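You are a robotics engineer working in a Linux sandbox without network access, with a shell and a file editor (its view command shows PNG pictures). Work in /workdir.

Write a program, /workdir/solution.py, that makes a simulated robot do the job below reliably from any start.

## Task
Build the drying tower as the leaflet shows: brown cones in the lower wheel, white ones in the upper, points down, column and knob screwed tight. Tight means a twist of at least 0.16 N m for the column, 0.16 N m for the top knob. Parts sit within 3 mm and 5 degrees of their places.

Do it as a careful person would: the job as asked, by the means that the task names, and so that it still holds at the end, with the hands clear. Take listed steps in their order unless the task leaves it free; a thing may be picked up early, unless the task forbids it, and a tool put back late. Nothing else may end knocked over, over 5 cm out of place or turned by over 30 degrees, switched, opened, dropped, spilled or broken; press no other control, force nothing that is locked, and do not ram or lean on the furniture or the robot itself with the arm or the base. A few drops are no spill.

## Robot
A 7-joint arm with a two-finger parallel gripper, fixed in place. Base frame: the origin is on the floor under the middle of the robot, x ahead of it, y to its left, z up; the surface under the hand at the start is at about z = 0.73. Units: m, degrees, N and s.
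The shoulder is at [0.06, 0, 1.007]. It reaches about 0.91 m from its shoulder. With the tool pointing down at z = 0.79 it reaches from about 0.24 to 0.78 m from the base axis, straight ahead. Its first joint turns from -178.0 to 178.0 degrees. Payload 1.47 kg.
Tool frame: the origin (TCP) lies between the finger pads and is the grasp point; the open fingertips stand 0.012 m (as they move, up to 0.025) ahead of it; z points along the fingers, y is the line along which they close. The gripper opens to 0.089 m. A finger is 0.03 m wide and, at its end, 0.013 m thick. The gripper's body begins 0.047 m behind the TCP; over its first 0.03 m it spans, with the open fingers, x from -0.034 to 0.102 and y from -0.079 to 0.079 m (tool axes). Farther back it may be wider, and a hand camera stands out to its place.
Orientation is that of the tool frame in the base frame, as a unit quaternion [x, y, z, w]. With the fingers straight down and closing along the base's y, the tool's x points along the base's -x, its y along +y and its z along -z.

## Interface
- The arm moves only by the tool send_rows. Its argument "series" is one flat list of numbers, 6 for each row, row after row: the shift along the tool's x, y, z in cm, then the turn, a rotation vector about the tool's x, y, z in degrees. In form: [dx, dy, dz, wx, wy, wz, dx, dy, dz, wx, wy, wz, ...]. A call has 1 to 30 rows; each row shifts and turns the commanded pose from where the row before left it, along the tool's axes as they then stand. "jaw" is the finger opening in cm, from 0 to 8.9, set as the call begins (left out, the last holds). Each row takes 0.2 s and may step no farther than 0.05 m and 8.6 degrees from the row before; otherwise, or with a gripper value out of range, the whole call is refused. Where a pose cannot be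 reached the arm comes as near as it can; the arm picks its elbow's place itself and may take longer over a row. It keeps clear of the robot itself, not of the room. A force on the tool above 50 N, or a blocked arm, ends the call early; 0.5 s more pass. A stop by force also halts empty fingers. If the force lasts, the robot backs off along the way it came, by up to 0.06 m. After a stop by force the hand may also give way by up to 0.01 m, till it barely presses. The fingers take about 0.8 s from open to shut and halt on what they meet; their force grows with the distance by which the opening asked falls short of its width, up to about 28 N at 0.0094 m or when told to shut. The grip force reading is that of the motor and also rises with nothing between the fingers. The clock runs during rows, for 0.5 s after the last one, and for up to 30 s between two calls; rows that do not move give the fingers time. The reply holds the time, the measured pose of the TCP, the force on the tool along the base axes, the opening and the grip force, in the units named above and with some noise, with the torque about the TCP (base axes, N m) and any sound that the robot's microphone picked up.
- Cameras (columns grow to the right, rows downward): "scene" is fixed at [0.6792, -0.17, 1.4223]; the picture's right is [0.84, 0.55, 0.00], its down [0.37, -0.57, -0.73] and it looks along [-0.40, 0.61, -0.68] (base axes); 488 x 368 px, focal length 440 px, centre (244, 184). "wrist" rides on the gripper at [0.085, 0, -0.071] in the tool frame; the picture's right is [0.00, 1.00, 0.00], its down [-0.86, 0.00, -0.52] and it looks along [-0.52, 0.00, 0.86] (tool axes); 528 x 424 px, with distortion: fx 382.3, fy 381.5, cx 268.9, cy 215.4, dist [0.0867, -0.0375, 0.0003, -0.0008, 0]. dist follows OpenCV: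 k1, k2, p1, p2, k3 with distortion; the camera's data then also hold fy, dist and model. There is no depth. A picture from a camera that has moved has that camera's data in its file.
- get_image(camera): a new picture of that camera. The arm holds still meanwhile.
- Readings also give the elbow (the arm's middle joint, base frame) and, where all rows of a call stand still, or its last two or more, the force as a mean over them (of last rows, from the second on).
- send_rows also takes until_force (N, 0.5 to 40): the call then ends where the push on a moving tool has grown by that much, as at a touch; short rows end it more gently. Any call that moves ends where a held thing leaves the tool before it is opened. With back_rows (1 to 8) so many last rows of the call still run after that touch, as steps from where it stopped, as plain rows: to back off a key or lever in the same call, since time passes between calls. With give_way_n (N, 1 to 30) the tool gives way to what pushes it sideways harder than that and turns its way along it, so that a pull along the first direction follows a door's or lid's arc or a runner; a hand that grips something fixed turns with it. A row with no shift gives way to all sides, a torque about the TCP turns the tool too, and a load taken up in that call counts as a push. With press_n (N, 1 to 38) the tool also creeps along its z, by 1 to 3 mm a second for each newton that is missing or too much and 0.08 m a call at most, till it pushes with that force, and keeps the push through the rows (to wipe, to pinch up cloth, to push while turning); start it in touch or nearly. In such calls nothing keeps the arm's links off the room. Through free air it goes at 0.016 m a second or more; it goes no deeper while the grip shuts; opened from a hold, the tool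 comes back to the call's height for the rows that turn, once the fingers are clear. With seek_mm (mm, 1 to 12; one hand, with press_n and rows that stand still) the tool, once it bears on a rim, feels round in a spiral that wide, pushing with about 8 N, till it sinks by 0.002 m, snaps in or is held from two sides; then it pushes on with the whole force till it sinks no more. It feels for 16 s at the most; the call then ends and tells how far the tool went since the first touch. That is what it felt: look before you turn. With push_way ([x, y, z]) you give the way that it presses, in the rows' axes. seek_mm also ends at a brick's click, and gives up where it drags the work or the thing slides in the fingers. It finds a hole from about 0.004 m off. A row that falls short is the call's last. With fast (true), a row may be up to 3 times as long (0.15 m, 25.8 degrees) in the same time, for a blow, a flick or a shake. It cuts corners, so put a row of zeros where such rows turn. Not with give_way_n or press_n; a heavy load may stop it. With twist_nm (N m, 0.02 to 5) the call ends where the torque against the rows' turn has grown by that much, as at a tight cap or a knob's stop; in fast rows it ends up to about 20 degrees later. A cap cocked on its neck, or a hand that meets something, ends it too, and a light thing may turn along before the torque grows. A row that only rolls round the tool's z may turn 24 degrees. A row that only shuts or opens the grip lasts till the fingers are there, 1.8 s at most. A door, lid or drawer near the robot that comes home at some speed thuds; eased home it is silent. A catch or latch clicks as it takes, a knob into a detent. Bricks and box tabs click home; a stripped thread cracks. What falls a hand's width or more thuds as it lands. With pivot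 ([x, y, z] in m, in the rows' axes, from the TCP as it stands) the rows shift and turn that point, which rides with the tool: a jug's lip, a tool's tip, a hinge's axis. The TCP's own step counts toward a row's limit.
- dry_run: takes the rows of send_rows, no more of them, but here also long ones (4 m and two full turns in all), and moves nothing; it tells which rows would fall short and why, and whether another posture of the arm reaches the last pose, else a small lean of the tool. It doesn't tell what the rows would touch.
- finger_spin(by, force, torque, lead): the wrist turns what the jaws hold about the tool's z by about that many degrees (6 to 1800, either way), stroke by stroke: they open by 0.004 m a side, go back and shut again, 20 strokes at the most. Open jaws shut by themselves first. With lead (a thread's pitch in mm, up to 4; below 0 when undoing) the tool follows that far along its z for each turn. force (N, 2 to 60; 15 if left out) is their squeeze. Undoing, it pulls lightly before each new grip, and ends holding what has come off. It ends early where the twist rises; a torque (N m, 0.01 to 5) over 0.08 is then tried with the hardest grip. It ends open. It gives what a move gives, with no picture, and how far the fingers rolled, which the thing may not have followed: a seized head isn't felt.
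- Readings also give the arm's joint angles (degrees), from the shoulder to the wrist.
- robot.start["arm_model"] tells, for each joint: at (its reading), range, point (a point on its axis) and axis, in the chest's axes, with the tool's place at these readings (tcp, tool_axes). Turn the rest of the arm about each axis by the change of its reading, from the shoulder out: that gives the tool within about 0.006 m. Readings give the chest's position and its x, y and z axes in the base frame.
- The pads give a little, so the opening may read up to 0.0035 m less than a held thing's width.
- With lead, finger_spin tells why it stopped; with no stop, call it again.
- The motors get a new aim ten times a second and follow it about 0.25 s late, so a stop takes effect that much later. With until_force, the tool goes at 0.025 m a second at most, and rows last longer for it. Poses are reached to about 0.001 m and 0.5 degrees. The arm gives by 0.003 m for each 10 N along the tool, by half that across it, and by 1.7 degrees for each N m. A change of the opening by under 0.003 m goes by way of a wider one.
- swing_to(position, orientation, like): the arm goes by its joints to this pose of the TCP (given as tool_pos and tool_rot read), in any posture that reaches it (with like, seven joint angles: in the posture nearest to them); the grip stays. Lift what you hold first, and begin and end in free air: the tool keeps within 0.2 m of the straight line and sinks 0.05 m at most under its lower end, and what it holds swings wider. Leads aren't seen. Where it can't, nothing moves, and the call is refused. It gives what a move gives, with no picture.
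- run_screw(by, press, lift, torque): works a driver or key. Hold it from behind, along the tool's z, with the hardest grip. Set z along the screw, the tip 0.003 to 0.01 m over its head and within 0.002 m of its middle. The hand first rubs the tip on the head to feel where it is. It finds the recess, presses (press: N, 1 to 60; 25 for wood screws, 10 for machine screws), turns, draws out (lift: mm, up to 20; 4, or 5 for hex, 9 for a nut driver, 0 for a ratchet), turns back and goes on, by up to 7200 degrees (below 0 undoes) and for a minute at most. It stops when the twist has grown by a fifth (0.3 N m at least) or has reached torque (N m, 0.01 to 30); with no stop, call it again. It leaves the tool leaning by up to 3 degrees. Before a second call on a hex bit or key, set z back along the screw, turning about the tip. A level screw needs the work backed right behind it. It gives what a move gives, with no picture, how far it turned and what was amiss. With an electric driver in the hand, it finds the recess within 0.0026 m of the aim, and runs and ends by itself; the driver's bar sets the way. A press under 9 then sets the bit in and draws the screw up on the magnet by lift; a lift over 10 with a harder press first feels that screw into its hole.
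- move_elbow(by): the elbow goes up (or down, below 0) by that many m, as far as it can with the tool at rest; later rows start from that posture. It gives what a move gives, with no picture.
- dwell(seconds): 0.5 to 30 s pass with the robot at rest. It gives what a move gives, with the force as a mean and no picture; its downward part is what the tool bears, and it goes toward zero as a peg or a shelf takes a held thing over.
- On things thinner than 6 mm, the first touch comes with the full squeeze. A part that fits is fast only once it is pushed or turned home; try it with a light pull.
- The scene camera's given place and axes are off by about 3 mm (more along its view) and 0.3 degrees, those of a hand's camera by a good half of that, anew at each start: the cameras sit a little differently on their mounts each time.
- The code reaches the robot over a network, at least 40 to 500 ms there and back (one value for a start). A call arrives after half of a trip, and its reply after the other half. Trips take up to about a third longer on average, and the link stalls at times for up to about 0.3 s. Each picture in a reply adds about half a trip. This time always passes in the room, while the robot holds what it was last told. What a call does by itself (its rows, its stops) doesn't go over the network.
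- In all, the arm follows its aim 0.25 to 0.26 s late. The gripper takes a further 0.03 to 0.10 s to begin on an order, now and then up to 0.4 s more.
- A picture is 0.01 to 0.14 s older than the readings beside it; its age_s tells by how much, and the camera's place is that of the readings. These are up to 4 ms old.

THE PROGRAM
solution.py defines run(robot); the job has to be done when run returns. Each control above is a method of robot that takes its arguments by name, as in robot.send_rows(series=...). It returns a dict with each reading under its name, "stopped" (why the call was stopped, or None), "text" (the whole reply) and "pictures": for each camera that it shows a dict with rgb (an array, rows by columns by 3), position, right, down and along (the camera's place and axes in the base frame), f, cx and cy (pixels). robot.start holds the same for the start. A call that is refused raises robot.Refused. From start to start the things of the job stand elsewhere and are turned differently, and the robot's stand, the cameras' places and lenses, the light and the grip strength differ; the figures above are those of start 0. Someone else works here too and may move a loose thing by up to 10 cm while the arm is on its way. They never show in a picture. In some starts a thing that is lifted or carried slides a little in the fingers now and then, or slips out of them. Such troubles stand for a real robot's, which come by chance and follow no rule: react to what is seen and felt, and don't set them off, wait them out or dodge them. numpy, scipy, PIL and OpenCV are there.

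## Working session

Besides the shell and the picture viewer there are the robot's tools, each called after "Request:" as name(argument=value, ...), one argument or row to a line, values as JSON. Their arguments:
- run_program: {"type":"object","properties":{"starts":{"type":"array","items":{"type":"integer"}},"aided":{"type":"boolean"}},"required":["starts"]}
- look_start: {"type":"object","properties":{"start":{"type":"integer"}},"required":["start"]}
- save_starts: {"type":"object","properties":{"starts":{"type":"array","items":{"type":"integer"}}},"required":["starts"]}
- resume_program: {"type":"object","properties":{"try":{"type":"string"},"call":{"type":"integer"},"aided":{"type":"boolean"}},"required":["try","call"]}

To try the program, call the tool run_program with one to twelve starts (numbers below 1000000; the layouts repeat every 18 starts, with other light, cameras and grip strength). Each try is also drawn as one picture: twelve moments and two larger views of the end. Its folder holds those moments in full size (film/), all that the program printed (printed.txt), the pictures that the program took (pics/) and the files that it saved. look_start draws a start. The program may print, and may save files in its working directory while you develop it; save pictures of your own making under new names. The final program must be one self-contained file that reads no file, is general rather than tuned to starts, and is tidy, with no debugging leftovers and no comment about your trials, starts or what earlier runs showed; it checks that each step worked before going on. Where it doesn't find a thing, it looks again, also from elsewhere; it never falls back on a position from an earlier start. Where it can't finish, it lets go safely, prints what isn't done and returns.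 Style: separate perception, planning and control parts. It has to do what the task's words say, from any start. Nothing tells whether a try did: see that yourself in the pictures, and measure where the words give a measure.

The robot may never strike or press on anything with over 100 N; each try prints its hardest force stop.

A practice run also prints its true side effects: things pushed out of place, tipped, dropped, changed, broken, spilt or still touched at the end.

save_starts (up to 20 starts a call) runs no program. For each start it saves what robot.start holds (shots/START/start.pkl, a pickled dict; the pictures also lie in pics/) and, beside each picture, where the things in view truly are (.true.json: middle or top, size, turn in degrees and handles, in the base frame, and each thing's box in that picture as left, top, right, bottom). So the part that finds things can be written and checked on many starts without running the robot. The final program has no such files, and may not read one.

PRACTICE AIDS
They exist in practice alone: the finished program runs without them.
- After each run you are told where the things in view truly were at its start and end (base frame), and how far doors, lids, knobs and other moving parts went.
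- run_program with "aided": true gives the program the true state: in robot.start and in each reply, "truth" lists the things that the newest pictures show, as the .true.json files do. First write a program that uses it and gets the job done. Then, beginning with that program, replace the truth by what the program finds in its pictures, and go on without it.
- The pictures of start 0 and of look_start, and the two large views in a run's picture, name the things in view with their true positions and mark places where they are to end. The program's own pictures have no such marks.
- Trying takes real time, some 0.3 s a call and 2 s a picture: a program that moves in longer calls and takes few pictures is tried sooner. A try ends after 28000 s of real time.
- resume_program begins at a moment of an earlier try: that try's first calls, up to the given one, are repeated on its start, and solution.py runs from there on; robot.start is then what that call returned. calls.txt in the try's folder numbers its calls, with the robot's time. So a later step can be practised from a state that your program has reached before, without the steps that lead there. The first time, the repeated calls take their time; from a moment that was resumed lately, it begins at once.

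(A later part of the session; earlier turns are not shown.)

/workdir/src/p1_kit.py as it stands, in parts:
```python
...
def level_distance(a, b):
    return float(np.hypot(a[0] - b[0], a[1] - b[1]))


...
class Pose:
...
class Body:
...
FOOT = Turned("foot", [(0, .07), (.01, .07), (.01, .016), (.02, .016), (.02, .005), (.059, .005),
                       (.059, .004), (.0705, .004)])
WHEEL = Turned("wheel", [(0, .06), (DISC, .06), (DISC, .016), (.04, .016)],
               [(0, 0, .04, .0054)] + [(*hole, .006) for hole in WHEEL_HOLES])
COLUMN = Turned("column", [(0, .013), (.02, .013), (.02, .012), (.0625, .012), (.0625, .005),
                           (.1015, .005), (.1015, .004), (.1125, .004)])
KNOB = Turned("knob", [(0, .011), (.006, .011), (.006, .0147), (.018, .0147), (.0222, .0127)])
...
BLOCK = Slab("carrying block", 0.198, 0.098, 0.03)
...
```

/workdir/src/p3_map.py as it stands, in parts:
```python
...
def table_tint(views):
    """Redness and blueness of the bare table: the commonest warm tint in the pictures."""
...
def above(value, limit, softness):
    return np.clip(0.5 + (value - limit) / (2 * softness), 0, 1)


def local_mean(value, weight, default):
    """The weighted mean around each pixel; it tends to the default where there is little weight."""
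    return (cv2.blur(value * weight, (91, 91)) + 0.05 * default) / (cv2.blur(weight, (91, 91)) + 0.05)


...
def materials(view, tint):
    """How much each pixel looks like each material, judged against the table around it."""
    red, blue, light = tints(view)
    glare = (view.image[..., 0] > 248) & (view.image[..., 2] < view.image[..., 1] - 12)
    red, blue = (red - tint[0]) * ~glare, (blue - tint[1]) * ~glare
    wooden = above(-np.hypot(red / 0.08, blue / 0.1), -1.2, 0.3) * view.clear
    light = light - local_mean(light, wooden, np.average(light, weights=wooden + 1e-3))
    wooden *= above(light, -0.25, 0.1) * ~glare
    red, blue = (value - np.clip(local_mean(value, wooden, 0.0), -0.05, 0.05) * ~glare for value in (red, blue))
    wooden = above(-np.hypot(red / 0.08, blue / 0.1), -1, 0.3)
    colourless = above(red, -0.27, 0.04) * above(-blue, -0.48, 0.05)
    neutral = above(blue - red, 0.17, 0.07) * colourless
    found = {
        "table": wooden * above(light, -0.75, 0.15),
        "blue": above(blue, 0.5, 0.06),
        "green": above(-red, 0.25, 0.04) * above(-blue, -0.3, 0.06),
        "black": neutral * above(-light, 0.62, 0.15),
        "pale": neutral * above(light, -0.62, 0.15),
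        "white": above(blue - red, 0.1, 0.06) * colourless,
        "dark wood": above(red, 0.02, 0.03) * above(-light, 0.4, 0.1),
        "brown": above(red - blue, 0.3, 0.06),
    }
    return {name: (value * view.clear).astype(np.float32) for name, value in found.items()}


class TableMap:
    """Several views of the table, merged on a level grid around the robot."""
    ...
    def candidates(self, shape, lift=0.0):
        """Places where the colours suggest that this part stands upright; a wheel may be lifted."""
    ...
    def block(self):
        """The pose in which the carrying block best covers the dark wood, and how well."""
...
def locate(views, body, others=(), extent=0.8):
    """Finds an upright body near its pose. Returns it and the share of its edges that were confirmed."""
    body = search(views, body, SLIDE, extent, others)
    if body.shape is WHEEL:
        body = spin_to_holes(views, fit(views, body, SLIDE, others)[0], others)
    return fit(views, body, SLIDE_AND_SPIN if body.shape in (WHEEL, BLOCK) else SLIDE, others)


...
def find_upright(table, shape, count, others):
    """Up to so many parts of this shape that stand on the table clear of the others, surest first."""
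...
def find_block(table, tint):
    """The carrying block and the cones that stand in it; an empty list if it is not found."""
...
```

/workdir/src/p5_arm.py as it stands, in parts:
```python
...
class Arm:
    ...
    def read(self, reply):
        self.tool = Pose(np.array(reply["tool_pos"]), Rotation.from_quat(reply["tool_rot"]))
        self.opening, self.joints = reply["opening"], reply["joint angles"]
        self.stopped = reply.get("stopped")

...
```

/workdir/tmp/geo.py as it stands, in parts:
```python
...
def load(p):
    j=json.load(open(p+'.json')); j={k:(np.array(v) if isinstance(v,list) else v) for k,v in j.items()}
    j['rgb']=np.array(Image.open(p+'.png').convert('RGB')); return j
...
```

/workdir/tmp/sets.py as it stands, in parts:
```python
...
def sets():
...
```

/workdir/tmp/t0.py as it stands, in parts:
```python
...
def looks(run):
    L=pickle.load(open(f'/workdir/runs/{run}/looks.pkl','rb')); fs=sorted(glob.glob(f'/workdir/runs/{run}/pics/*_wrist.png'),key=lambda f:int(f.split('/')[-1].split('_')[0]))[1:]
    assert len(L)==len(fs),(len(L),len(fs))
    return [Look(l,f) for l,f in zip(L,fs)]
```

```bash
cd /workdir; cat src/p4_plan.py src/p5_arm.py
```

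```text
# ======================================================================================
# Planning
# ======================================================================================

SHOULDER_HEIGHT, ARM_LENGTH = 1.007, 0.637


@dataclass(frozen=True)
class Aim:
    """A tool pose with the fingers closing along a level line.

    The roll is the bearing of the camera's side, counted from straight outward.
    The pitch swings the fingers from straight down toward that side.
    """

    position: np.ndarray
    roll: float = 0.0
    pitch: float = 0.0

    @staticmethod
    def of(pose):
        side = bearing(pose.rotation.apply([0.0, 1.0, 0.0])) + 90
        pitch = np.degrees(np.arctan2(pose.axis @ heading(side), -pose.axis[2]))
        return Aim(pose.position, wrap(side - azimuth(pose.position)), float(pitch))

    @staticmethod
    def facing(side, pitch, point, place):
        """The aim with the camera toward this bearing that puts a point of the tool frame on a place."""
        position = place - Aim(place, side - azimuth(place), pitch).pose.rotation.apply(point)
        return Aim(position, wrap(side - azimuth(position)), pitch)

    @property
    def side(self):
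        return azimuth(self.position) + self.roll

    @property
    def pose(self):
        return Pose(self.position, Rotation.from_euler("ZYX", [self.side, -self.pitch, 180], degrees=True))

    def shifted(self, offset):
        """The same orientation in the room at another place."""
        position = self.position + offset
        return Aim(position, self.roll + wrap(azimuth(self.position) - azimuth(position)), self.pitch)

    def backed(self, distance):
        return self.shifted(-distance * self.pose.axis)

    def raised(self, height):
        return self.shifted(height * UP)

    @property
    def wrist(self):
        """Where the arm's wrist is, counted from the shoulder."""
        axis = self.pose.axis
        flange = self.position - 0.247 * axis - at_height(SHOULDER, SHOULDER_HEIGHT)
        return flange - 0.076 * unit(flange - (flange @ axis) * axis)

    @property
    def reachable(self):
        return (np.linalg.norm(self.wrist) <= ARM_LENGTH and np.hypot(*self.wrist[:2]) > 0.13
                and reach_of(self.position) > 0.2 and abs(self.roll) <= 160)

    def pulled_in(self):
        """The aim, moved level toward the shoulder as far as the arm's length demands."""
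        aim = self
        for _ in range(4):
            excess = np.linalg.norm(aim.wrist) - ARM_LENGTH
            if excess > 0:
                aim = aim.shifted(-1.1 * excess * unit(at_height(aim.wrist, 0.0)))
        return aim

    def toward(self, other, share):
        return Aim(self.position + share * (other.position - self.position),
                   self.roll + share * (other.roll - self.roll), self.pitch + share * (other.pitch - self.pitch))

    def line_to(self, other, step, turn=7.5):
        """Aims on the straight way to the other, no farther apart than the step and the turn."""
        length = np.linalg.norm(other.position - self.position)
        swept = abs(other.roll - self.roll) + np.degrees(length / min(reach_of(self.position), reach_of(other.position)))
        count = max(int(np.ceil(max(length / step, np.hypot(swept, other.pitch - self.pitch) / turn))), 1)
        return [self.toward(other, (k + 1) / count) for k in range(count)]


@dataclass(frozen=True)
class Handle:
    """How a part is held, and from how far it is looked at before."""

    heights: tuple      # places on its axis where it may be gripped, the best first
    depth: float        # how far the fingertips reach past that place when it stands
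    width: float
    wide: float         # opening on the way in and out
    shut: float         # opening that is asked for to hold it
    standoff: float


HANDLES = {WHEEL: Handle((0.034,), 0.007, 0.032, 0.05, 0.0, 0.12),
           COLUMN: Handle((0.055, 0.04), 0.008, 0.024, 0.045, 0.0, 0.12),
           KNOB: Handle((0.013,), 0.006, 0.0295, 0.048, 0.0, 0.12),
           BROWN: Handle((0.073, 0.06, 0.047), 0.008, 0.0115, 0.024, 0.008, 0.09),
           WHITE: Handle((0.073, 0.06, 0.047), 0.008, 0.0115, 0.024, 0.008, 0.09)}


@dataclass(frozen=True)
class Seat:
    """A place for a part. The part meets it this much higher and slides down from there."""

    pose: Pose
    entry: float = 0.0
    keyed: bool = False     # whether a wheel's holes have to point as the pose says


def sides(pose, step=15):
    """Bearings of the camera's side that keep the pose's axis between the fingers, with its lean that way."""
    if pose.lean < 4:
        return [(azimuth(pose.position) + roll, 0.0) for roll in range(-150, 151, step)]
    return [(bearing(pose.axis), pose.lean), (bearing(pose.axis) + 180, -pose.lean)]


def grasps(body):
    """The ways to take a body, each with the cost of its pitch and its place on the body."""
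    handle = HANDLES[body.shape]
    standing = body.pose.lean < 35
    depth = handle.depth if standing else handle.width / 2 - 0.0018
    for rank, height in enumerate(handle.heights[:1] if body.pose.lean < 4 else handle.heights):
        for side, lean in sides(body.pose):
            for pitch in ([slant - lean for slant in (0, 10, 20, 30)] if standing else range(-30, 61, 15)):
                sine, cosine = np.sin(np.radians(pitch)), np.cos(np.radians(pitch))
                pad = [-0.0135 * sine, 0.0, fingertip(handle.width) - (depth - 0.0015 * abs(sine)) / cosine]
                yield abs(pitch) / 15 + rank / 2, Aim.facing(side, pitch, pad, body.point(height))


def placing(held, pose, side, lean=0.0):
    """The aim, with the camera toward this side, that brings a held body to a pose's place and lean."""
    slant = np.degrees(np.arctan2(held.pose.axis[0], -held.pose.axis[2]))
    return Aim.facing(side, wrap(slant - lean), held.position, pose.position)


def placings(held, seat):
    """The ways to bring a held body to a seat."""
    if not seat.keyed:
        return [placing(held, seat.pose, side, lean) for side, lean in sides(seat.pose, 10)]
    first = seat.pose.yaw - (placing(held, seat.pose, 0.0).pose * held.pose).yaw
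    return [placing(held, seat.pose, first + k * HOLE_STEP) for k in range(5)]


class Planner:
    """Chooses grasps, placings and ways that keep the hand clear of what is on the table."""

    MARGIN = 0.015

    def __init__(self, bodies, surroundings):
        self.bodies, self.surroundings = bodies, surroundings
        self.solid = np.vstack([np.empty((0, 3)), *(body.pose.apply(body.shape.skin) for body in bodies)])

    def without(self, body):
        return Planner(besides(self.bodies, body), self.surroundings)

    @staticmethod
    def gaps(points, aim, opening, held):
        """Distance of the points from each piece of the hand, from the forearm and from the held body."""
        pose, boxes = aim.pose, np.array(hand_boxes(opening))
        points = points[(points[:, 2] > pose.position[2] - 0.15)
                        & (np.abs(points[:, :2] - pose.position[:2]).max(axis=1) < 0.35)]
        points = np.vstack([points, pose.position - UP])
        local = (points - pose.position) @ pose.rotation.as_matrix()
        beyond = np.maximum(boxes[:, :, :1] - local.T, local.T - boxes[:, :, 1:])
        gaps = list(box_distance(beyond.swapaxes(0, 1)).min(axis=1))
        wrist, points = aim.wrist, points - at_height(SHOULDER, SHOULDER_HEIGHT)
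        along = np.clip(points @ wrist / (wrist @ wrist), 0, 1)
        gaps.append(np.linalg.norm(points - np.outer(along, wrist), axis=1).min() - 0.055)
        return np.array(gaps + ([held.distance(local).min()] if held else []))

    def crowding(self, aim, opening, held=None, least=0.0007):
        """A cost that grows as the hand nears things; infinite where it would touch a known one."""
        corners = aim.pose.apply([c for box in hand_boxes(opening) for c in itertools.product(*box)])
        gaps = np.append(self.gaps(self.solid, aim, opening, held), corners[:, 2].min() - TABLE)
        if gaps.min() < least:
            return np.inf
        doubtful = self.gaps(self.surroundings.tall, aim, opening, held)
        return np.exp(-gaps / 0.005).sum() + 2 * np.exp(-max(doubtful.min(), 0) / self.MARGIN)

    @staticmethod
    def twist(aim, roll):
        """The cost of a wrist that is rolled far, or far from where it was."""
        return abs(aim.roll) * (0.002 + abs(aim.pitch) / 4000) + abs(aim.roll - roll) * 0.001

    def best_placing(self, held, seats, roll, bound=np.inf):
        """The cheapest placing of a held body on any of the seats: cost, aim and seat."""
        handle, best = HANDLES[held.shape], (bound, None, None)
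        options = [(self.twist(aim, roll) + abs(aim.pitch) / 30, aim, seat)
                   for seat in seats for aim in placings(held, seat) if abs(aim.pitch) < 62]
        for cost, aim, seat in sorted(options, key=lambda option: option[0]):
            over = aim.raised(seat.entry + self.MARGIN)
            if cost < best[0] and aim.reachable and over.reachable:
                cost += self.crowding(aim, handle.wide) + self.crowding(over, handle.width) / 2
                if cost < best[0]:
                    best = (cost, aim, seat)
        return best

    def best_grasp(self, body, seats, roll, straight=False):
        """The cheapest grasp from which the body can go to one of the seats, or None.

        A straight grasp has the body's axis along the tool's, as screwing needs it.
        """
        handle, rest = HANDLES[body.shape], self.without(body)
        best, onward = (np.inf, None), {}
        options = [(cost + self.twist(aim, roll), aim) for cost, aim in grasps(body)]
        for cost, aim in sorted(options, key=lambda option: option[0]):
            held = Body(body.shape, aim.pose.inverse() * body.pose)
            if cost >= best[0] or (straight and held.pose.lean < 177):
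                continue
            if aim.reachable and aim.raised(0.03).reachable:
                cost += self.crowding(aim, handle.wide) + self.crowding(aim.backed(0.05), handle.wide) / 2
                if cost < best[0]:
                    hold = tuple(np.round(np.append(held.position * 300, held.pose.axis * 10)))
                    if hold not in onward:
                        cheapest, placed, _ = rest.best_placing(held, seats, aim.roll)
                        onward[hold] = cheapest if placed else np.inf
                    if cost + onward[hold] < best[0]:
                        best = (cost + onward[hold], aim)
        return best[1]

    def route(self, start, goal, opening, held=None):
        """The lowest clear way as three legs: up, across and down. None if there is no way."""
        best = (np.inf, None)
        lowest = max(start.position[2], goal.position[2])
        for height, inward in itertools.product(np.arange(lowest, max(lowest, 1.08) + 0.01, 0.015), (0.0, 0.07)):
            cost = 12 * (height - lowest + inward)
            first, last = (aim.raised(height - aim.position[2]) for aim in (start, goal))
            middle = first.toward(last, 0.5)
            if inward and reach_of(middle.position) < 0.45:
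                continue
            middle = middle.shifted(-inward * heading(azimuth(middle.position)))
            worst = 0.0
            for aim in [*first.line_to(middle, 0.012), *middle.line_to(last, 0.012)]:
                if cost + worst < best[0]:
                    worst = max(worst, self.crowding(aim.pulled_in(), opening, held, least=0.008))
            if cost + worst < best[0]:
                best = (cost + worst, [(start, first), (first, middle, last), (last, goal)])
        return best[1] and [[aim.pulled_in() for a, b in zip(leg, leg[1:]) for aim in a.line_to(b, 0.035)]
                            for leg in best[1]]

    def free_spots(self, radius, near, count=6):
        """Bare places well within reach that have this much room around them, the nearest first."""
        spots = np.array([at_height(SHOULDER, TABLE) + reach * heading(azimuth(near) + turn)
                          for reach in np.arange(0.34, 0.65, 0.03) for turn in range(-90, 91, 4)])
        room = self.surroundings.room_at(spots)
        for body in self.bodies:
            room = np.minimum(room, body.distance(spots + 0.008 * UP))
        merit = np.minimum(room - radius, 0.04) * 6 - np.linalg.norm(spots - near, axis=1)
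        chosen = []
        for k in np.argsort(-merit):
            if room[k] > radius and all(level_distance(spots[k], spot) > 0.05 for spot in chosen):
                chosen.append(spots[k])
        return chosen[:count]


# ======================================================================================
# Control
# ======================================================================================

class Setback(Exception):
    """A step did not work out, but the job may go on after a new look at the table."""


class Dropped(Setback):
    """The part has left the fingers."""


class Arm:
    """The robot's calls. Rows are relative, so the commanded pose is tracked here."""

    def __init__(self, robot):
        self.robot = robot
        self.mount = np.zeros(6)
        self.read(robot.start)
        self.commanded, self.exact = self.tool, False

    def read(self, reply):
        self.tool = Pose(np.array(reply["tool_pos"]), Rotation.from_quat(reply["tool_rot"]))
        self.opening, self.joints = reply["opening"], reply["joint angles"]
        self.stopped = reply.get("stopped")

    def call(self, control, ends_at=None, **arguments):
        """Makes a call that should leave the commanded pose at `ends_at`. Tells whether it ran to its end."""
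        try:
            self.read(getattr(self.robot, control)(**arguments))
        except self.robot.Refused as refusal:
            raise Setback(f"the robot refused a call: {refusal}") from refusal
        if self.stopped or ends_at is None:
            self.commanded, self.exact = self.tool, False
        else:
            self.commanded = ends_at
        if self.stopped and "left the tool" in self.stopped:
            raise Dropped("the part slipped out of the fingers")
        return not self.stopped

    @property
    def aim(self):
        return Aim.of(self.commanded)

    def send(self, poses, **options):
        """Sends the tool through the poses, a row for each. Tells whether it got to the end."""
        for first in range(0, len(poses), 30):
            way = [self.commanded, *poses[first:first + 30]]
            rows = [a.inverse() * b for a, b in zip(way, way[1:])]
            series = [float(x) for row in rows for x in (*row.position * 100, *row.rotation.as_rotvec(degrees=True))]
            if not self.call("send_rows", way[-1], series=series, **options):
                return False
        return True

    def move(self, *aims, **options):
        """Moves through free air by way of the aims, and eases into the last one."""
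        way = [self.aim]
        for aim in aims:
            way += way[-1].line_to(aim, 0.036, 8.0)
        way[-1:] = [way[-2].toward(way[-1], share) for share in (0.6, 0.85, 0.96, 1.0)]
        if not self.send([aim.pose for aim in way[1:]], **options):
            raise Setback(f"a move was stopped: {self.stopped}")
        if np.linalg.norm(self.tool.position - self.commanded.position) > 0.006:
            self.exact = False
            raise Setback("the arm fell short of its aim")

    def feel(self, offset, force, gentle=0.006):
        """Shifts the tool slowly, and slower still over the last stretch. Tells whether a touch stopped it."""
        start, length, way = self.commanded, np.linalg.norm(offset), unit(offset)
        brisk = max(length - gentle, 0.0)
        marks = [*np.linspace(0, brisk, int(np.ceil(brisk / 0.005)) + 1)[1:],
                 *np.linspace(brisk, length, int(np.ceil((length - brisk) / 0.0015)) + 1)[1:]]
        if self.send([start.shifted(way * mark) for mark in marks], until_force=force):
            return False
        self.commanded = start.shifted(way * ((self.tool.position - start.position) @ way))
        return True

    def seek(self, width):
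        """Pushes down lightly and feels round for a hole or a stud. Tells whether it was found."""
        down = self.commanded.rotation.inv().apply(-UP).tolist()
        self.call("send_rows", series=[0.0] * 48, press_n=6, push_way=down, seek_mm=width * 1000)
        return "it sank" in (self.stopped or "")

    def spin(self, angle, torque):
        """Turns what the fingers hold along the kit's thread. Tells whether the twist rose to the torque."""
        self.call("finger_spin", by=angle, force=15, torque=torque, lead=float(np.sign(angle)) * 1.25)
        return "torque" in (self.stopped or "")

    def swing(self, aim, like=None):
        """Goes by the joints to the aim, by default with the elbow up; the commanded pose is then exact."""
        like = like or [azimuth(aim.position), 10.0, 0.0, 100.0, 0.0, 80.0, -float(aim.roll)]
        pose = aim.pose
        if not self.call("swing_to", pose, position=pose.position.tolist(),
                         orientation=pose.rotation.as_quat().tolist(), like=like):
            raise Setback(f"a swing was stopped: {self.stopped}")
        self.exact = True

    def settle(self):
        """Makes the commanded pose exact again after a call that left it in doubt."""
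        if not self.exact:
            self.swing(self.aim, self.joints)

    def grip(self, opening):
        self.send([self.commanded], jaw=opening * 100)

    def wait(self, seconds):
        self.call("dwell", self.commanded, seconds=seconds)

    def look(self):
        picture = self.robot.get_image(camera="wrist")["pictures"]["wrist"]
        return View(picture, self.mount, self.tool, self.opening)
```

```bash
cd /workdir; cat src/p6_job.py; cat dev/debug.py dev/spy.py; cat tmp/t0.py tmp/t1.py tmp/sets.py tmp/t7.py
```

```text
# ======================================================================================
# The job
# ======================================================================================

class Builder:
    """Mounts the parts in the leaflet's order, and checks each step before the next."""

    SURVEYS = [(0.52, (-45, -15, 15, 45)), (0.37, (40, 0, -40)), (0.62, (-30, 0, 30))]
    SURE = 0.3

    def __init__(self, robot):
        self.arm, self.scene = Arm(robot), Scene()
        self.held = None
        camera = robot.start["pictures"]["scene"]
        eye, along = np.array(camera["position"]), np.array(camera["along"])
        self.middle = azimuth(eye + along * (TABLE - eye[2]) / along[2])

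    @property
    def planner(self):
        return Planner(self.scene.bodies, self.scene.surroundings)

    def travel(self, goal, opening=None):
        """Goes up, across and down to the goal. An empty hand takes this opening on the way."""
        legs = self.planner.route(self.arm.aim, goal, max(opening or 0.0, self.arm.opening), self.held)
        if not legs:
            raise Setback("there is no clear way")
        for number, leg in enumerate(legs):
            if number == 1:
                self.arm.settle()
                self.arm.move(*leg, **({"jaw": opening * 100} if opening else {}))
            elif np.linalg.norm(leg[-1].position - self.arm.commanded.position) > 0.0005:
                self.arm.move(*leg)

    def survey(self):
        """Looks over the table from above, and from more places while something is missing."""
        here = self.arm.aim
        self.arm.move(*(aim.pulled_in() for aim in here.line_to(here.raised(1.15 - here.position[2]), 0.035)))
        self.arm.grip(0.089)
        views = []
        for reach, turns in self.SURVEYS:
            for turn in turns:
                self.arm.swing(Aim(at_height(SHOULDER, 1.2) + reach * heading(self.middle + turn), 0.0, 31.0))
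                views.append(self.arm.look())
            if self.scene.survey(views):
                break
        if not self.scene.tower:
            raise Setback("the foot was not found")
        return views

    def calibrate(self, surveyed):
        """Measures the hand camera's mount and the foot's place, by looking at the foot from four sides."""
        views = []
        for roll in (-135.0, -45.0, 45.0, 135.0):
            aim = Aim(at_height(self.scene.tower.position, 0.9), roll)
            self.travel(aim.shifted(0.015 * heading(aim.side)))
            views.append(self.arm.look())
        foot, share = locate(views, self.scene.tower.disc)
        wheels = [(body, surveyed) for body in self.scene.loose if body.shape is WHEEL]
        mount = calibrate([(foot, views + surveyed), *wheels]) if share > 0.15 else None
        if mount is None:
            raise Setback("the foot is not where it was")
        self.arm.mount = mount
        for view in views + surveyed:
            view.remount(mount)
        self.scene.tower = Tower(locate(views, foot, extent=0.3)[0].position)
        self.scene.survey(surveyed)

    def confirm(self, body, extent):
        """Looks at a loose part, and corrects its pose."""
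        seen, share = locate([self.arm.look()], body, besides(self.scene.bodies, body), extent)
        if share < self.SURE:
            raise Setback(f"the {body.shape.name} is not where it was")
        body.pose = seen.pose

    def pick(self, body, aim):
        """Takes the body with this grasp, which follows it as the looks correct its pose."""
        handle = HANDLES[body.shape]
        offset = aim.position - body.position
        self.travel(aim.backed(handle.standoff).pulled_in(), handle.wide)
        self.confirm(body, 0.8)
        aim = aim.shifted(body.position + offset - aim.position)
        self.arm.move(aim.backed(0.07))
        if self.arm.feel(aim.position - self.arm.commanded.position, 4):
            raise Setback(f"the fingers met something on their way to the {body.shape.name}")
        before = body.position
        self.confirm(body, 0.4)
        if np.linalg.norm(body.position - before) > 0.003:
            self.arm.feel(body.position - before, 4)
        else:
            body.pose = body.pose.shifted((before - body.position) / 2)
        pose = self.arm.tool.inverse() * body.pose
        self.arm.grip(handle.shut)
        if abs(self.arm.opening - handle.width) > 0.0032:
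            self.arm.grip(handle.wide)
            raise Setback(f"the fingers did not close on the {body.shape.name}")
        self.held = Body(body.shape, Pose(pose.position * [1, 0, 1], pose.rotation))
        self.scene.loose.remove(body)
        self.arm.move(self.arm.aim.raised(0.03))

    def check_hold(self):
        """Looks how the part sits in the fingers now. Returns the view."""
        view = self.arm.look()
        held, share = held_pose(view, self.held, self.scene.bodies)
        if self.arm.opening < HANDLES[held.shape].width - 0.0032:
            raise Dropped(f"the {held.shape.name} is gone from the fingers")
        if share > self.SURE:
            self.held = held
        return view

    def check_tower(self, view):
        """Corrects the tower's place and the turn of its top wheel from a view."""
        carried = [Body(self.held.shape, view.tool * self.held.pose)] if self.held else []
        tower, share = follow_tower([view], self.scene.tower, self.scene.loose + carried)
        if share > self.SURE:
            self.scene.tower = tower
        return share > self.SURE

    def height_over(self, pose):
        return (self.arm.tool * self.held.pose).position[2] - pose.position[2]

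    def lower(self, seat, side, lean, force):
        """Lowers the held part onto the seat until it bears. Returns by how much it stands too high."""
        self.arm.move(placing(self.held, seat.pose, side, lean).raised(seat.entry + 0.005))
        self.arm.feel(-(seat.entry + 0.012) * UP, force, gentle=0.012)
        return self.height_over(seat.pose)

    def insert(self, step, seat, side):
        """Lowers the held part into its hole or onto its stud. Tells whether it went in."""
        if step.shape in CONE_COLOURS:
            return self.lower(seat, side, 0.0, 2.5) < 0.008
        high = self.lower(seat, side, 0.0, 4)
        if step.torque:
            return high < step.entry + 0.006 and self.arm.seek(0.005)
        for _ in range(2):
            if high > 0.007 and self.arm.seek(0.004):
                high = self.height_over(seat.pose)
        return high < 0.007

    def release(self):
        handle, self.held = HANDLES[self.held.shape], None
        self.arm.grip(handle.wide)
        self.arm.move(self.arm.aim.backed(0.045).pulled_in())

    def set_down(self, seats):
        """Puts the held part down on one of the seats, as a loose part. Returns it."""
        _, aim, seat = self.planner.best_placing(self.held, seats, self.arm.aim.roll)
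        if aim is None:
            raise Setback(f"there is no place to put the {self.held.shape.name} down")
        self.travel(aim.raised(seat.entry + 0.015))
        self.check_hold()
        lean = seat.pose.lean * np.sign(seat.pose.axis @ heading(aim.side))
        self.lower(seat, aim.side, lean, 3)
        body = Body(self.held.shape, Pose(seat.pose.position, self.arm.tool.rotation * self.held.pose.rotation))
        self.scene.loose.append(body)
        self.release()
        return body

    def rests(self, shape, near):
        """Seats off the tower where a part can stand."""
        if shape in CONE_COLOURS:
            slots = [block.pose * Pose(slot) for block in self.scene.loose if block.shape is BLOCK
                     for slot in BLOCK_SLOTS]
            return [Seat(slot, 0.022) for slot in slots
                    if all(level_distance(slot.position, body.position) > 0.01 for body in self.scene.loose)]
        return [Seat(Pose(spot)) for spot in self.planner.free_spots(shape.radius + 0.035, near)]

    def seats(self):
        """The seats that the next part may take on the tower, by the hole that each stands for."""
        tower = self.scene.tower
        step = STEPS[tower.done]
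        if step.shape is WHEEL:
            tower = tower.turned(tower.done > 0, tower.yaws[0] if tower.done else azimuth(tower.position))
        return {hole: Seat(tower.place(tower.done, hole), step.entry, step.shape is WHEEL)
                for hole in tower.open_holes()}

    def fetch(self, step):
        """Takes a part for this step in a grasp that can mount it; brings it nearer first if need be."""
        for _ in range(4):
            bodies = sorted((body for body in self.scene.loose if body.shape is step.shape),
                            key=lambda body: -reach_of(body.position))
            if not bodies:
                raise Setback(f"no {step.shape.name} was found")
            for body in bodies:
                aim = self.planner.best_grasp(body, self.seats().values(), self.arm.aim.roll, bool(step.torque))
                if aim:
                    return self.pick(body, aim)
            body = bodies[-1]
            seats = self.rests(body.shape, (body.position + self.scene.tower.position) / 2)
            aim = self.planner.best_grasp(body, seats, self.arm.aim.roll)
            if not aim:
                break
            self.pick(body, aim)
            self.set_down(seats)
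        raise Setback(f"the {step.shape.name} cannot be gripped where it is")

    def screw(self, step, seat):
        """Turns the held part down its thread until it is tight."""
        self.held = None
        for _ in range(5):
            tight = self.arm.spin(1800, step.torque)
            if self.arm.stopped:
                break
        self.arm.send([self.arm.commanded.shifted(0.01 * k * UP) for k in range(1, 8)])
        self.arm.swing(Aim(at_height(seat.pose.position, self.arm.tool.position[2])))
        if not tight:
            raise Setback(f"the {step.shape.name} did not come tight")

    def mount(self, step):
        """Brings the held part to the tower and fits it."""
        seats = self.seats()
        _, aim, seat = self.planner.best_placing(self.held, seats.values(), self.arm.aim.roll)
        if aim is None:
            raise Setback(f"the {step.shape.name} cannot reach its place")
        hole = next(hole for hole in seats if seats[hole] is seat)
        for _ in range(3):
            self.travel(aim.raised(step.entry + 0.015))
            self.check_tower(self.check_hold())
            seat = self.seats()[hole]
            aim = min(placings(self.held, seat), key=lambda other: abs(wrap(other.side - aim.side)))
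            if self.insert(step, seat, aim.side):
                break
            self.arm.move(self.arm.aim.raised(step.entry + 0.015 - self.height_over(seat.pose)))
        else:
            raise Setback(f"the {step.shape.name} does not go into its place")
        tower = self.scene.tower
        if step.shape is WHEEL:
            tower = tower.turned(tower.done > 0, (self.arm.tool * self.held.pose).yaw)
        if step.torque:
            self.screw(step, seat)
        else:
            self.release()
        self.scene.tower = replace(tower, holes=(*tower.holes, hole))
        self.verify()

    def verify(self):
        """Looks whether the part mounted last sits in its place."""
        view = self.arm.look()
        self.check_tower(view)
        body = self.scene.tower.bodies[-1]
        seen, share = seated_pose([view], body, besides(self.scene.bodies, body))

    def build(self):
        self.calibrate(self.survey())
        while self.scene.tower.done < len(STEPS):
            step = STEPS[self.scene.tower.done]
            try:
                self.fetch(step)
                self.mount(step)
            except Setback as setback:
                print("SETBACK", setback)
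                self.setbacks = getattr(self, "setbacks", 0) + 1
                if self.setbacks > 3:
                    return
                if isinstance(setback, Dropped):
                    self.held = None
                if self.held:
                    self.set_down(self.rests(self.held.shape, self.arm.tool.position))
                self.survey()
        self.arm.move(self.arm.aim.raised(0.06).pulled_in())


def run(robot):
    Builder(robot).build()


# ---- development harness ----
import pickle, time, traceback, sys
np.set_printoptions(precision=1, suppress=True, linewidth=200)
LOGF = open('dev.log', 'w')
def log(*a):
    print(*a, file=LOGF); LOGF.flush()
def pk(p): return None if p is None else (p.position.tolist(), p.rotation.as_quat().tolist())
def bk(b): return None if b is None else (b.shape.name, pk(b.pose))
class Spy:
    def __init__(s, robot):
        s.r = robot; s.start = robot.start; s.Refused = robot.Refused; s.truth = robot.start.get('truth'); s.n = 0; s.t = 0; s.last = robot.start
    def __getattr__(s, name):
        def f(**k):
            s.n += 1
            r = getattr(s.r, name)(**k)
            if r.get('truth'): s.truth = r['truth']
            if 'time_s' in r: s.t = r['time_s']; s.last = r
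            if name not in ('get_image', 'dry_run') and ((r.get('stopped') and 'changed by as much' not in r['stopped']) or 'heard' in r['text'] or name == 'finger_spin' or 'press_n' in k):
                extra = [l for l in r['text'].split('\n')[11:] if not l.startswith(('joints allow', 'chest'))]
                log(f'    #{s.n} {name} p={r["tool_pos"]} F={r["force"]} o={r["opening"]}', str(extra)[:(130 if 'seek_mm' not in k else 190)])
            return r
        return f
NAMES = {'foot': 'tower foot', 'wheel': 'cone wheel', 'knob': 'top knob'}
def truth_err(body):
    T = [t for t in (SPY.truth or []) if t['name'] == NAMES.get(body.shape.name, body.shape.name)]
    if not T: return ''
    c = body.point(body.shape.height / 2); t = min(T, key=lambda t: np.linalg.norm(np.array(t['centre']) - c))
    s = f"err {(c - t['centre']) * 1e3} lean {body.pose.lean:.1f}/{t['tilt']}"
    if body.shape is WHEEL: s += f" yaw {wrap(body.pose.yaw - t['yaw'], 72):.1f}"
    return s
def wrap_fn(name, after):
    f = globals()[name]
    def g(*a, **k):
        r = f(*a, **k); after(r, *a); return r
    globals()[name] = g
LOOKS = []
def run(robot):
    global SPY
    SPY = Spy(robot); B = Builder(SPY); quiet = [0]
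    look = Arm.look
    def look2(s):
        v = look(s)
        T = B.scene.tower
        LOOKS.append(dict(n=SPY.n, tag=[f.name for f in traceback.extract_stack()[:-1] if f.name in Builder.__dict__][-3:], tool=pk(s.tool), opening=s.opening, mount=s.mount.tolist(), truth=SPY.truth,
                          held=bk(B.held), loose=[bk(b) for b in B.scene.loose], tower=T and (T.position.tolist(), T.holes, T.yaws), tint=B.scene.tint))
        pickle.dump(LOOKS, open('looks.pkl', 'wb'))
        return v
    Arm.look = look2
    def traced(name):
        f = getattr(Builder, name)
        def g(s, *a, **k):
            d = ' '.join(x.shape.name if hasattr(x, 'shape') and hasattr(x.shape, 'name') else f'r={reach_of(x.position):.3f} roll={x.roll:.0f} pitch={x.pitch:.0f}' if isinstance(x, Aim) else '' for x in a)
            log(f'#{SPY.n} t={SPY.t} cpu={time.process_time():.0f} {name} {d} J={np.round(s.arm.joints).astype(int).tolist()}')
            return f(s, *a, **k)
        setattr(Builder, name, g)
    for n in ('survey', 'calibrate', 'pick', 'mount', 'set_down', 'screw', 'verify', 'inspect', 'recover'):
        if hasattr(Builder, n): traced(n)
    sv = Scene.survey
    def sv2(s, views):
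        quiet[0] += 1; r = sv(s, views); quiet[0] -= 1
        log('  surveyed', r, len(views), ' '.join(f'{b.shape.name[:5]}({reach_of(b.position):.2f}@{azimuth(b.position):.0f}' + (f' lean {b.pose.lean:.0f})' if b.pose.lean > 1 else ')') for b in s.bodies if b.shape not in CONE_COLOURS or b.pose.lean > 1), 'n=%d' % len(s.bodies)); return r
    Scene.survey = sv2
    wrap_fn('locate', lambda r, views, body, *a: quiet[0] or log(f'  locate {body.shape.name} share {r[1]:.2f} moved {(r[0].position - body.position) * 1e3} {wrap(r[0].pose.yaw - body.pose.yaw, 72):.1f}', truth_err(r[0])))
    wrap_fn('held_pose', lambda r, view, held, *a: log(f'  held {held.shape.name} share {r[1]:.2f} at {r[0].position * 1e3} moved {(r[0].position - held.position) * 1e3} turn {(r[0].pose.rotation * held.pose.rotation.inv()).as_rotvec(degrees=True)} o={SPY.last["opening"]}', truth_err(Body(held.shape, view.tool * r[0].pose))))
    wrap_fn('seated_pose', lambda r, views, body, *a: log(f'  seated {body.shape.name} share {r[1]:.2f} dz {(r[0].position - body.position)[2] * 1e3:.1f} lean {r[0].pose.lean:.1f}', truth_err(body)))
    wrap_fn('follow_tower', lambda r, views, t, *a: quiet[0] or log(f'  tower share {r[1]:.2f} moved {(r[0].position - t.position) * 1e3} {np.subtract(r[0].yaws, t.yaws)}', truth_err(r[0].disc)))
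    low = Builder.lower
    def low2(s, *a, **k):
        r = low(s, *a, **k); log(f'  lowered high={r * 1e3:.1f} off {(s.arm.tool.position - s.arm.commanded.position) * 1e3}'); return r
    Builder.lower = low2
    init = Setback.__init__
    def init2(s, *a): log(f'#{SPY.n} !!! SETBACK', *a); init(s, *a)
    Setback.__init__ = init2
    if 'sabotage' in globals(): sabotage(B)
    try: B.build()
    except Exception:
        log(traceback.format_exc()); print('CRASH', traceback.format_exc()[-300:])
    log(f'END #{SPY.n} t={SPY.t} done={B.scene.tower and B.scene.tower.done} cpu={time.process_time():.0f}')

np.set_printoptions(precision=2,suppress=True,linewidth=200)
STD=('time_s','tool_pos','tool_rot','force','moment','opening','grip_force','joint angles','elbow','chest position','chest axes','mean force')
class Sp:
    def __init__(s,robot): s.robot=robot; s.start=robot.start; s.Refused=robot.Refused; s.f=open('dev.log','w')
    def __getattr__(s,n):
        def f(**k):
            r=getattr(s.robot,n)(**k); s.r=r
            if 'tool_pos' in r: print(n,r['time_s'],r['tool_pos'],r['opening'],np.round(r['joint angles']).astype(int).tolist(),[l for l in r['text'].split('\n') if l.split(':')[0] not in STD],file=s.f,flush=True)
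            return r
        return f
exec(open('/workdir/tmp/t1.py').read())
import pickle
SH={s.name:s for s in(FOOT,WHEEL,COLUMN,KNOB,BROWN,WHITE,BLOCK)}
def up(p): return p and Pose(np.array(p[0]),Rotation.from_quat(p[1]))
def ub(b): return b and Body(SH[b[0]],up(b[1]))
class Look:
    def __init__(s,l,f):
        s.__dict__.update(l); s.f=f; s.tool=up(l['tool']); s.held=ub(l['held']); s.loose=[ub(b) for b in l['loose']]
        s.tower=l['tower'] and Tower(np.array(l['tower'][0]),l['tower'][1],l['tower'][2])
    def view(s): return View(load(s.f[:-4]),np.array(s.mount),s.tool,s.opening)
    @property
    def bodies(s): return (s.tower.bodies if s.tower else [])+s.loose
def looks(run):
    L=pickle.load(open(f'/workdir/runs/{run}/looks.pkl','rb')); fs=sorted(glob.glob(f'/workdir/runs/{run}/pics/*_wrist.png'),key=lambda f:int(f.split('/')[-1].split('_')[0]))[1:]
    assert len(L)==len(fs),(len(L),len(fs))
    return [Look(l,f) for l,f in zip(L,fs)]
import sys,time; sys.path.insert(0,'/workdir/tmp')
from data import *
from PIL import Image
for p in ('p1_kit','p2_see','p3_map','p4_plan'): exec(open(f'/workdir/src/{p}.py').read())
np.set_printoptions(precision=1,suppress=True,linewidth=200)
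CAM=Pose(np.array([.085,0,-.071]),Rotation.from_matrix(np.column_stack([[0,1,0],[-.8566,0,-.516],[-.516,0,.8566]])))
def view(f,o):
    c=load(f); v=View(c); return View(c,tool=v.given*CAM.inverse(),opening=o)
def draw(v,bodies,others=(),size=60,s=4,centre=None):
    b=bodies[0]; u=v.project(b.point(b.shape.height/2)) if centre is None else np.array(centre); x0,y0=np.round(u).astype(int)-size
    M=np.float32([[s,0,-x0*s+(s-1)/2],[0,s,-y0*s+(s-1)/2]])
    im=cv2.warpAffine((255*(v.image/255)**.7).astype(np.uint8),M,(2*size*s,2*size*s),flags=cv2.INTER_CUBIC)
    for b in bodies:
        o=Outline(v,b,others,2)
        if len(o.local)==0: continue
        off,w=o.peaks()
        for p,d,k in zip(o.pixels,off,w):
            q=((p-[x0,y0])*s+(s-1)/2).round().astype(int); cv2.circle(im,tuple(map(int,q)),1,(0,255,0) if abs(d)<1 and k>.5 else (255,0,0),-1)
    return im
def sheet(ims,cols,out='/workdir/tmp/m.png'):
    h=max(i.shape[0] for i in ims); w=max(i.shape[1] for i in ims)
    W=np.zeros((h*((len(ims)+cols-1)//cols),w*cols,3),np.uint8)
    for k,i in enumerate(ims): W[k//cols*h:k//cols*h+i.shape[0],k%cols*w:k%cols*w+i.shape[1]]=i
    Image.fromarray(W).save(out)
S13=[18,19,21,23,25,27,28,31,32,33,34,35]
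def run13(s,mount=np.zeros(6)):
    j=json.load(open(f'/workdir/runs/013_start{s}/log.json')); fs=sorted(glob.glob(f'/workdir/runs/013_start{s}/pics/*_wrist.png'))[1:]
    V={}
    for f,l in zip(fs,j['log']): V.setdefault(l['tag'],[]).append(View(load(f[:-4]),mount,Pose(np.array(l['pos']),Rotation.from_quat(l['rot'])),l['opening']))
    return V,j['K']
def tb(t,sh,z=.73): return Body(sh,Pose(at_height(t['centre'],z),about_z(t['yaw'])))
exec(open('/workdir/tmp/t0.py').read())
mounts=pickle.load(open('/workdir/tmp/mounts.pkl','rb'))
def sets():
    for s in S13:
        V,K=run13(s,mounts[s]); yield s,V['survey'],K
    for s in (0,1,4,6,14,16):
        L=looks(f'016_start{s}'); K={}
        for l in L[:4]:
            for t in l.truth:
                T=K.setdefault(t['name'],[])
                if all(level_distance(t['centre'],x['centre'])>.015 for x in T): T.append(t)
            l.view.remount(np.array(L[9].mount))
        yield s,[l.view for l in L[:4]],K
exec(open('/workdir/tmp/t1.py').read())
import pickle
mounts=pickle.load(open('/workdir/tmp/mounts.pkl','rb')); ims=[]
for s in S13:
    V,K=run13(s,mounts[s]); V=V['survey']; t0=time.time()
    tint=table_tint(V); M=TableMap(V,tint); B=find_block(M,tint); out=f'{s} '
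    for n,sh,c in(('tower foot',FOOT,1),('cone wheel',WHEEL,2),('top knob',KNOB,1),('column',COLUMN,1)):
        C=M.candidates(sh); out+=f'| {sh.name} '
        for p,sc in C[:c+2]:
            b,share=locate(V,Body(sh,Pose(p)),B); d=min(level_distance(b.position,q['centre']) for q in K[n]); out+=f'{sc:.2f}/{share:.2f}:{d*1e3:.0f} '
        B+=find_upright(M,sh,c,B)
    nm={'foot':'tower foot','wheel':'cone wheel','knob':'top knob'}
    out+=f' n={len(B)} err '+' '.join('%.0f'%(1e3*min([level_distance(b.position,q['centre']) for q in K.get(nm.get(b.shape.name,b.shape.name),[])] or [-1])) for b in B)
    S=Surroundings(M,B)
    print(out,round(time.time()-t0,1),len(S.tall))
    bare,seen=M.bare(); im=np.dstack([bare*90+seen*60]*3).astype(np.uint8)
    for b in B: im[M.index(b.pose.apply(b.shape.skin))]=(0,255,0)
    im[M.index(S.tall[abs(S.tall[:,2]-.89)<.005])]=(255,255,0); im[M.index(S.tall[S.tall[:,2]<.74])]=(255,0,0)
    ims.append(cv2.resize(im[::-1],None,fx=.6,fy=.6,interpolation=cv2.INTER_AREA))
sheet(ims,4)
```

View /workdir/start0/pics/000_scene.png

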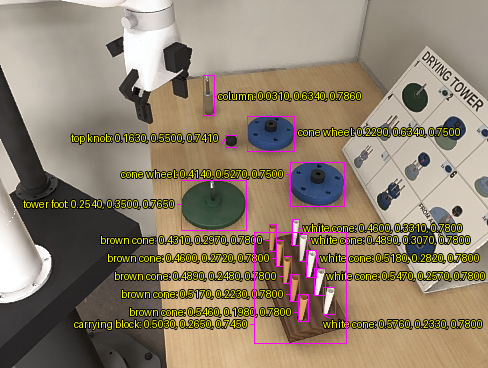

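```bash
cd /workdir; cat > tmp/t20.py <<'E'
exec(open('/workdir/tmp/sets.py').read())
def resurveys():
    for s in (1,6,14,16):
        L=looks(f'016_start{s}'); G=[]; prev=False
        blk=None
        for l in L:
            is_s=l.tag[-1]=='survey'
            if is_s and not prev: G.append([])
            if is_s: G[-1].append(l)
            prev=is_s
        for g in G[1:]:
            b=[b for b in g[0].loose if b.shape is BLOCK]
            if b: blk=b[0]
            yield (s,g[0].n),[l.view for l in g[:4]],blk
for key,V,blk in resurveys():
    tint=table_tint(V); M=TableMap(V,tint); pose,sc=M.block()
    b,sh=locate(V,Body(BLOCK,pose)); b2,sh2=locate(V,blk)
    print(key,'%.2f %.2f d=%.0f | mem %.2f d=%.1f'%(sc,sh,1e3*level_distance(b.position,blk.position),sh2,1e3*level_distance(b2.position,blk.position)), len(find_block(M,tint)))
for s,V,K in sets():
    tint=table_tint(V); M=TableMap(V,tint); pose,sc=M.block(); b,sh=locate(V,Body(BLOCK,pose))
    out=f'{s} %.2f %.2f n=%d'%(sc,sh,len(find_block(M,tint)))
    B=[b]
    for n,shp,c in(('tower foot',FOOT,1),('cone wheel',WHEEL,2),('top knob',KNOB,1),('column',COLUMN,1)):
        C=M.candidates(shp); out+=f' | {shp.name} '
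        for p,sc in C[:c+1]:
            b,share=locate(V,Body(shp,Pose(p)),B); d=min(level_distance(b.position,q['centre']) for q in K.get(n,[{'centre':[9,9]}])); out+=f'{sc:.2f}/{share:.2f}:{d*1e3:.0f} '
        B+=find_upright(M,shp,c,B)
    print(out)
E
python - <<'E'
import re
s=open('src/p3_map.py').read()
s=s.replace('''def local_mean(value, weight, default):
    """The weighted mean around each pixel; it tends to the default where there is little weight."""
    return (cv2.blur(value * weight, (91, 91)) + 0.05 * default) / (cv2.blur(weight, (91, 91)) + 0.05)
''','''def local_mean(value, weight, default, size=91):
    """The weighted mean around each pixel; it tends to the default where there is little weight."""
    return (cv2.blur(value * weight, (size, size)) + 0.05 * default) / (cv2.blur(weight, (size, size)) + 0.05)
''')
s=s.replace('''    light = light - local_mean(light, wooden, np.average(light, weights=wooden + 1e-3))
    wooden *= above(light, -0.25, 0.1) * ~glare
''','''    light = light - np.average(light, weights=wooden + 1e-3)
    for size in (301, 151, 91):
        light = light - local_mean(light, wooden, 0.0, size)
        wooden *= above(light, -0.25, 0.1)
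    wooden *= ~glare
''')
open('src/p3_map.py','w').write(s)
E
time python tmp/t20.py
```

```text
(1, 179) 0.74 0.75 d=0 | mem 0.76 d=0.1 6
(1, 221) 0.74 0.72 d=0 | mem 0.72 d=0.1 6
(6, 51) 0.79 0.78 d=0 | mem 0.78 d=0.1 11
(14, 180) 0.74 0.90 d=0 | mem 0.90 d=0.1 6
(14, 199) 0.74 0.93 d=0 | mem 0.92 d=0.0 6
(14, 218) 0.74 0.92 d=0 | mem 0.92 d=0.1 6
(16, 74) 0.77 0.83 d=0 | mem 0.83 d=0.2 11
18 0.80 0.74 n=11 | foot 0.82/0.77:1  | wheel 0.97/0.78:1 0.93/0.81:1 0.24/0.25:790  | knob 0.79/0.81:1 0.44/0.19:482  | column 0.90/0.70:1 0.37/0.10:493 
19 0.76 0.65 n=11 | foot 0.95/0.64:1  | wheel 0.97/0.55:2 0.94/0.71:1  | knob 0.80/0.76:1 0.24/0.24:86  | column 0.79/0.62:1 0.49/0.06:1055 
21 0.81 0.79 n=11 | foot 0.95/0.82:1  | wheel 0.97/0.76:1 0.95/0.79:1 0.26/0.17:410  | knob 0.85/0.78:1 0.47/0.29:487  | column 0.87/0.61:1 0.36/0.08:299 
23 0.79 0.81 n=11 | foot 0.91/0.77:1  | wheel 0.95/0.77:0 0.95/0.73:1 0.27/0.26:992  | knob 0.87/0.79:1 0.47/0.28:734  | column 0.85/0.64:1 0.33/0.09:592 
25 0.78 0.89 n=11 | foot 0.92/0.79:1  | wheel 0.95/0.81:1 0.94/0.81:1 0.28/0.20:1070  | knob 0.72/0.77:1 0.45/0.19:401  | column 0.89/0.58:0 0.42/0.08:199 
27 0.72 0.86 n=11 | foot 0.97/0.79:1 0.39/0.20:453  | wheel 0.97/0.79:1 0.97/0.79:1 0.22/0.24:1056  | knob 0.83/0.80:1 0.27/0.34:366  | column 0.97/0.60:1 0.55/0.30:10 
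28 0.81 0.88 n=11 | foot 0.96/0.82:0 0.24/0.13:394  | wheel 0.96/0.89:0 0.94/0.77:0 0.29/0.36:900  | knob 0.80/0.79:1 0.30/0.26:343  | column 0.88/0.64:0 0.45/0.09:275 
31 0.77 0.90 n=11 | foot 0.94/0.83:1 0.39/0.28:433  | wheel 0.93/0.81:0 0.89/0.92:0 0.20/0.20:947  | knob 0.75/0.86:0 0.46/0.36:205  | column 0.84/0.69:0 0.37/0.14:889 
32 0.79 0.82 n=11 | foot 0.94/0.82:1  | wheel 0.97/0.77:1 0.95/0.76:1 0.32/0.25:442  | knob 0.77/0.78:1  | column 0.84/0.51:1 0.49/0.40:9 
33 0.82 0.85 n=11 | foot 0.92/0.81:1  | wheel 0.97/0.83:1 0.93/0.83:1 0.27/0.26:858  | knob 0.79/0.85:1 0.26/0.79:1  | column 0.87/0.63:0 0.52/0.30:17 
34 0.78 0.83 n=11 | foot 0.98/0.71:2  | wheel 0.97/0.86:2 0.93/0.80:2 0.26/0.20:489  | knob 0.83/0.79:2 0.23/0.31:16  | column 0.95/0.71:2 0.31/0.39:956 
35 0.83 0.86 n=11 | foot 0.92/0.74:1  | wheel 0.95/0.56:1 0.93/0.71:2 0.31/0.32:489  | knob 0.82/0.80:1  | column 0.85/0.49:3 0.46/0.24:706 
0 0.82 0.82 n=11 | foot 0.94/0.82:1  | wheel 0.96/0.77:1 0.93/0.82:0 0.21/0.36:796  | knob 0.85/0.75:1 0.52/0.21:470  | column 0.91/0.61:1 0.32/0.17:346 
1 0.79 0.81 n=11 | foot 0.87/0.70:0 0.21/0.25:418  | wheel 0.94/0.79:1 0.92/0.74:1 0.25/0.19:958  | knob 0.70/0.76:1 0.22/0.18:65  | column 0.79/0.61:1 0.33/0.07:312 
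4 0.80 0.84 n=11 | foot 0.95/0.81:1  | wheel 0.96/0.82:1 0.93/0.82:1 0.27/0.26:270  | knob 0.88/0.83:1 0.22/0.30:12  | column 0.83/0.65:0 0.32/0.13:314 
6 0.79 0.79 n=11 | foot 0.95/0.84:1  | wheel 0.96/0.83:1 0.95/0.79:1 0.33/0.36:557  | knob 0.90/0.78:1 0.25/0.17:30  | column 0.94/0.61:1 0.47/0.02:810 
14 0.78 0.90 n=11 | foot 0.95/0.78:0  | wheel 0.97/0.80:0 0.96/0.84:0 0.35/0.21:441  | knob 0.82/0.80:0  | column 0.86/0.64:0 0.52/0.47:8 
16 0.77 0.82 n=11 | foot 0.89/0.74:1 0.20/0.16:645  | wheel 0.96/0.74:1 0.94/0.84:1  | knob 0.77/0.79:1 0.23/0.37:6  | column 0.93/0.61:1 0.39/0.14:812 
real	3m55.911s
user	4m30.414s
sys	0m2.276s
```

```bash
cd /workdir; nproc; python - <<'E'
import pickle
for r in ('016_start6','016_start1','016_start16'):
    L=pickle.load(open(f'runs/{r}/looks.pkl','rb'))
    seen=set()
    for l in L:
        for t in l['truth']:
            if t.get('tilt',0)>10 and (t['name'],round(t['centre'][0],2)) not in seen:
                seen.add((t['name'],round(t['centre'][0],2))); print(r,l['n'],t)
E
for s in 1 6 14 16; do grep -B3 -A1 "SETBACK the part" runs/016_start$s/dev.log | cut -c1-220 | grep -v "^--" | head -12; done
```

```text
2
016_start6 51 {'name': 'column', 'centre': [0.326, 0.394, 0.772], 'size': [0.026, 0.026, 0.113], 'yaw': -10.0, 'tilt': 57, 'foot_top_z': [0.727, 0.817]}
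  locate knob share 0.59 moved [-0.3 -0.3  0. ] 0.0 err [-0.6  0.8  0.1] lean 0.0/0
#173 t=443.9 cpu=42 mount knob J=[49, 0, -6, 150, 0, 29, 30]
    #175 send_rows p=[0.3836, 0.3379, 0.9486] F=[-2.0, -1.1, -1.8] o=0.0 ['heard: thud', 'stopped in row 7: the held thing left the tool; the commanded pose is now the measured one']
#175 !!! SETBACK the part slipped out of the fingers
#175 t=448.2 cpu=42 survey  J=[53, 1, -6, 119, 0, 60, 12]
  locate column share 0.55 moved [ 0.3 -0.3  0. ] 0.0 err [0.6 0.1 0.2] lean 0.0/0
#45 t=112.3 cpu=19 mount column J=[125, 41, -48, 96, 35, 58, -6]
    #47 send_rows p=[0.3776, 0.3626, 0.8883] F=[0.4, 0.2, 0.0] o=0.0 ['heard: thud', 'stopped in row 14: the held thing left the tool; the commanded pose is now the measured one']
#47 !!! SETBACK the part slipped out of the fingers
#47 t=117.7 cpu=19 survey  J=[115, 21, -70, 120, 25, 55, -18]
  locate wheel share 0.68 moved [-0.2 -0.4  0. ] 0.0 err [ 0.2 -0.5  0. ] lean 0.0/0 yaw 0.1
#175 t=443.5 cpu=40 mount wheel J=[59, 32, 24, 102, -16, 49, 11]
    #176 send_rows p=[0.1608, 0.5622, 0.9673] F=[0.4, 0.4, -0.1] o=0.0 ['heard: thud', 'stopped in row 8: the held thing left the tool; the commanded pose is now the measured one']
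#176 !!! SETBACK the part slipped out of the fingers
#176 t=445.8 cpu=40 survey  J=[57, 22, 27, 91, -10, 70, 7]
  locate wheel share 0.62 moved [-0.  -0.9  0. ] 0.0 err [ 0.2 -1.1  0. ] lean 0.0/0 yaw -0.0
#194 t=485.0 cpu=50 mount wheel J=[86, 33, -6, 98, 4, 49, -3]
    #195 send_rows p=[0.1531, 0.5818, 0.9684] F=[0.1, 0.0, 0.0] o=0.0003 ['heard: thud', 'stopped in row 8: the held thing left the tool; the commanded pose is now the measured one']
#195 !!! SETBACK the part slipped out of the fingers
#195 t=487.8 cpu=50 survey  J=[87, 24, -8, 86, 3, 71, -2]
  locate wheel share 0.50 moved [-0.  -0.6  0. ] -2.2 err [ 0.2 -1.4  0. ] lean 0.0/0 yaw -2.4
#213 t=528.3 cpu=61 mount wheel J=[86, 32, -6, 99, 4, 49, -3]
```

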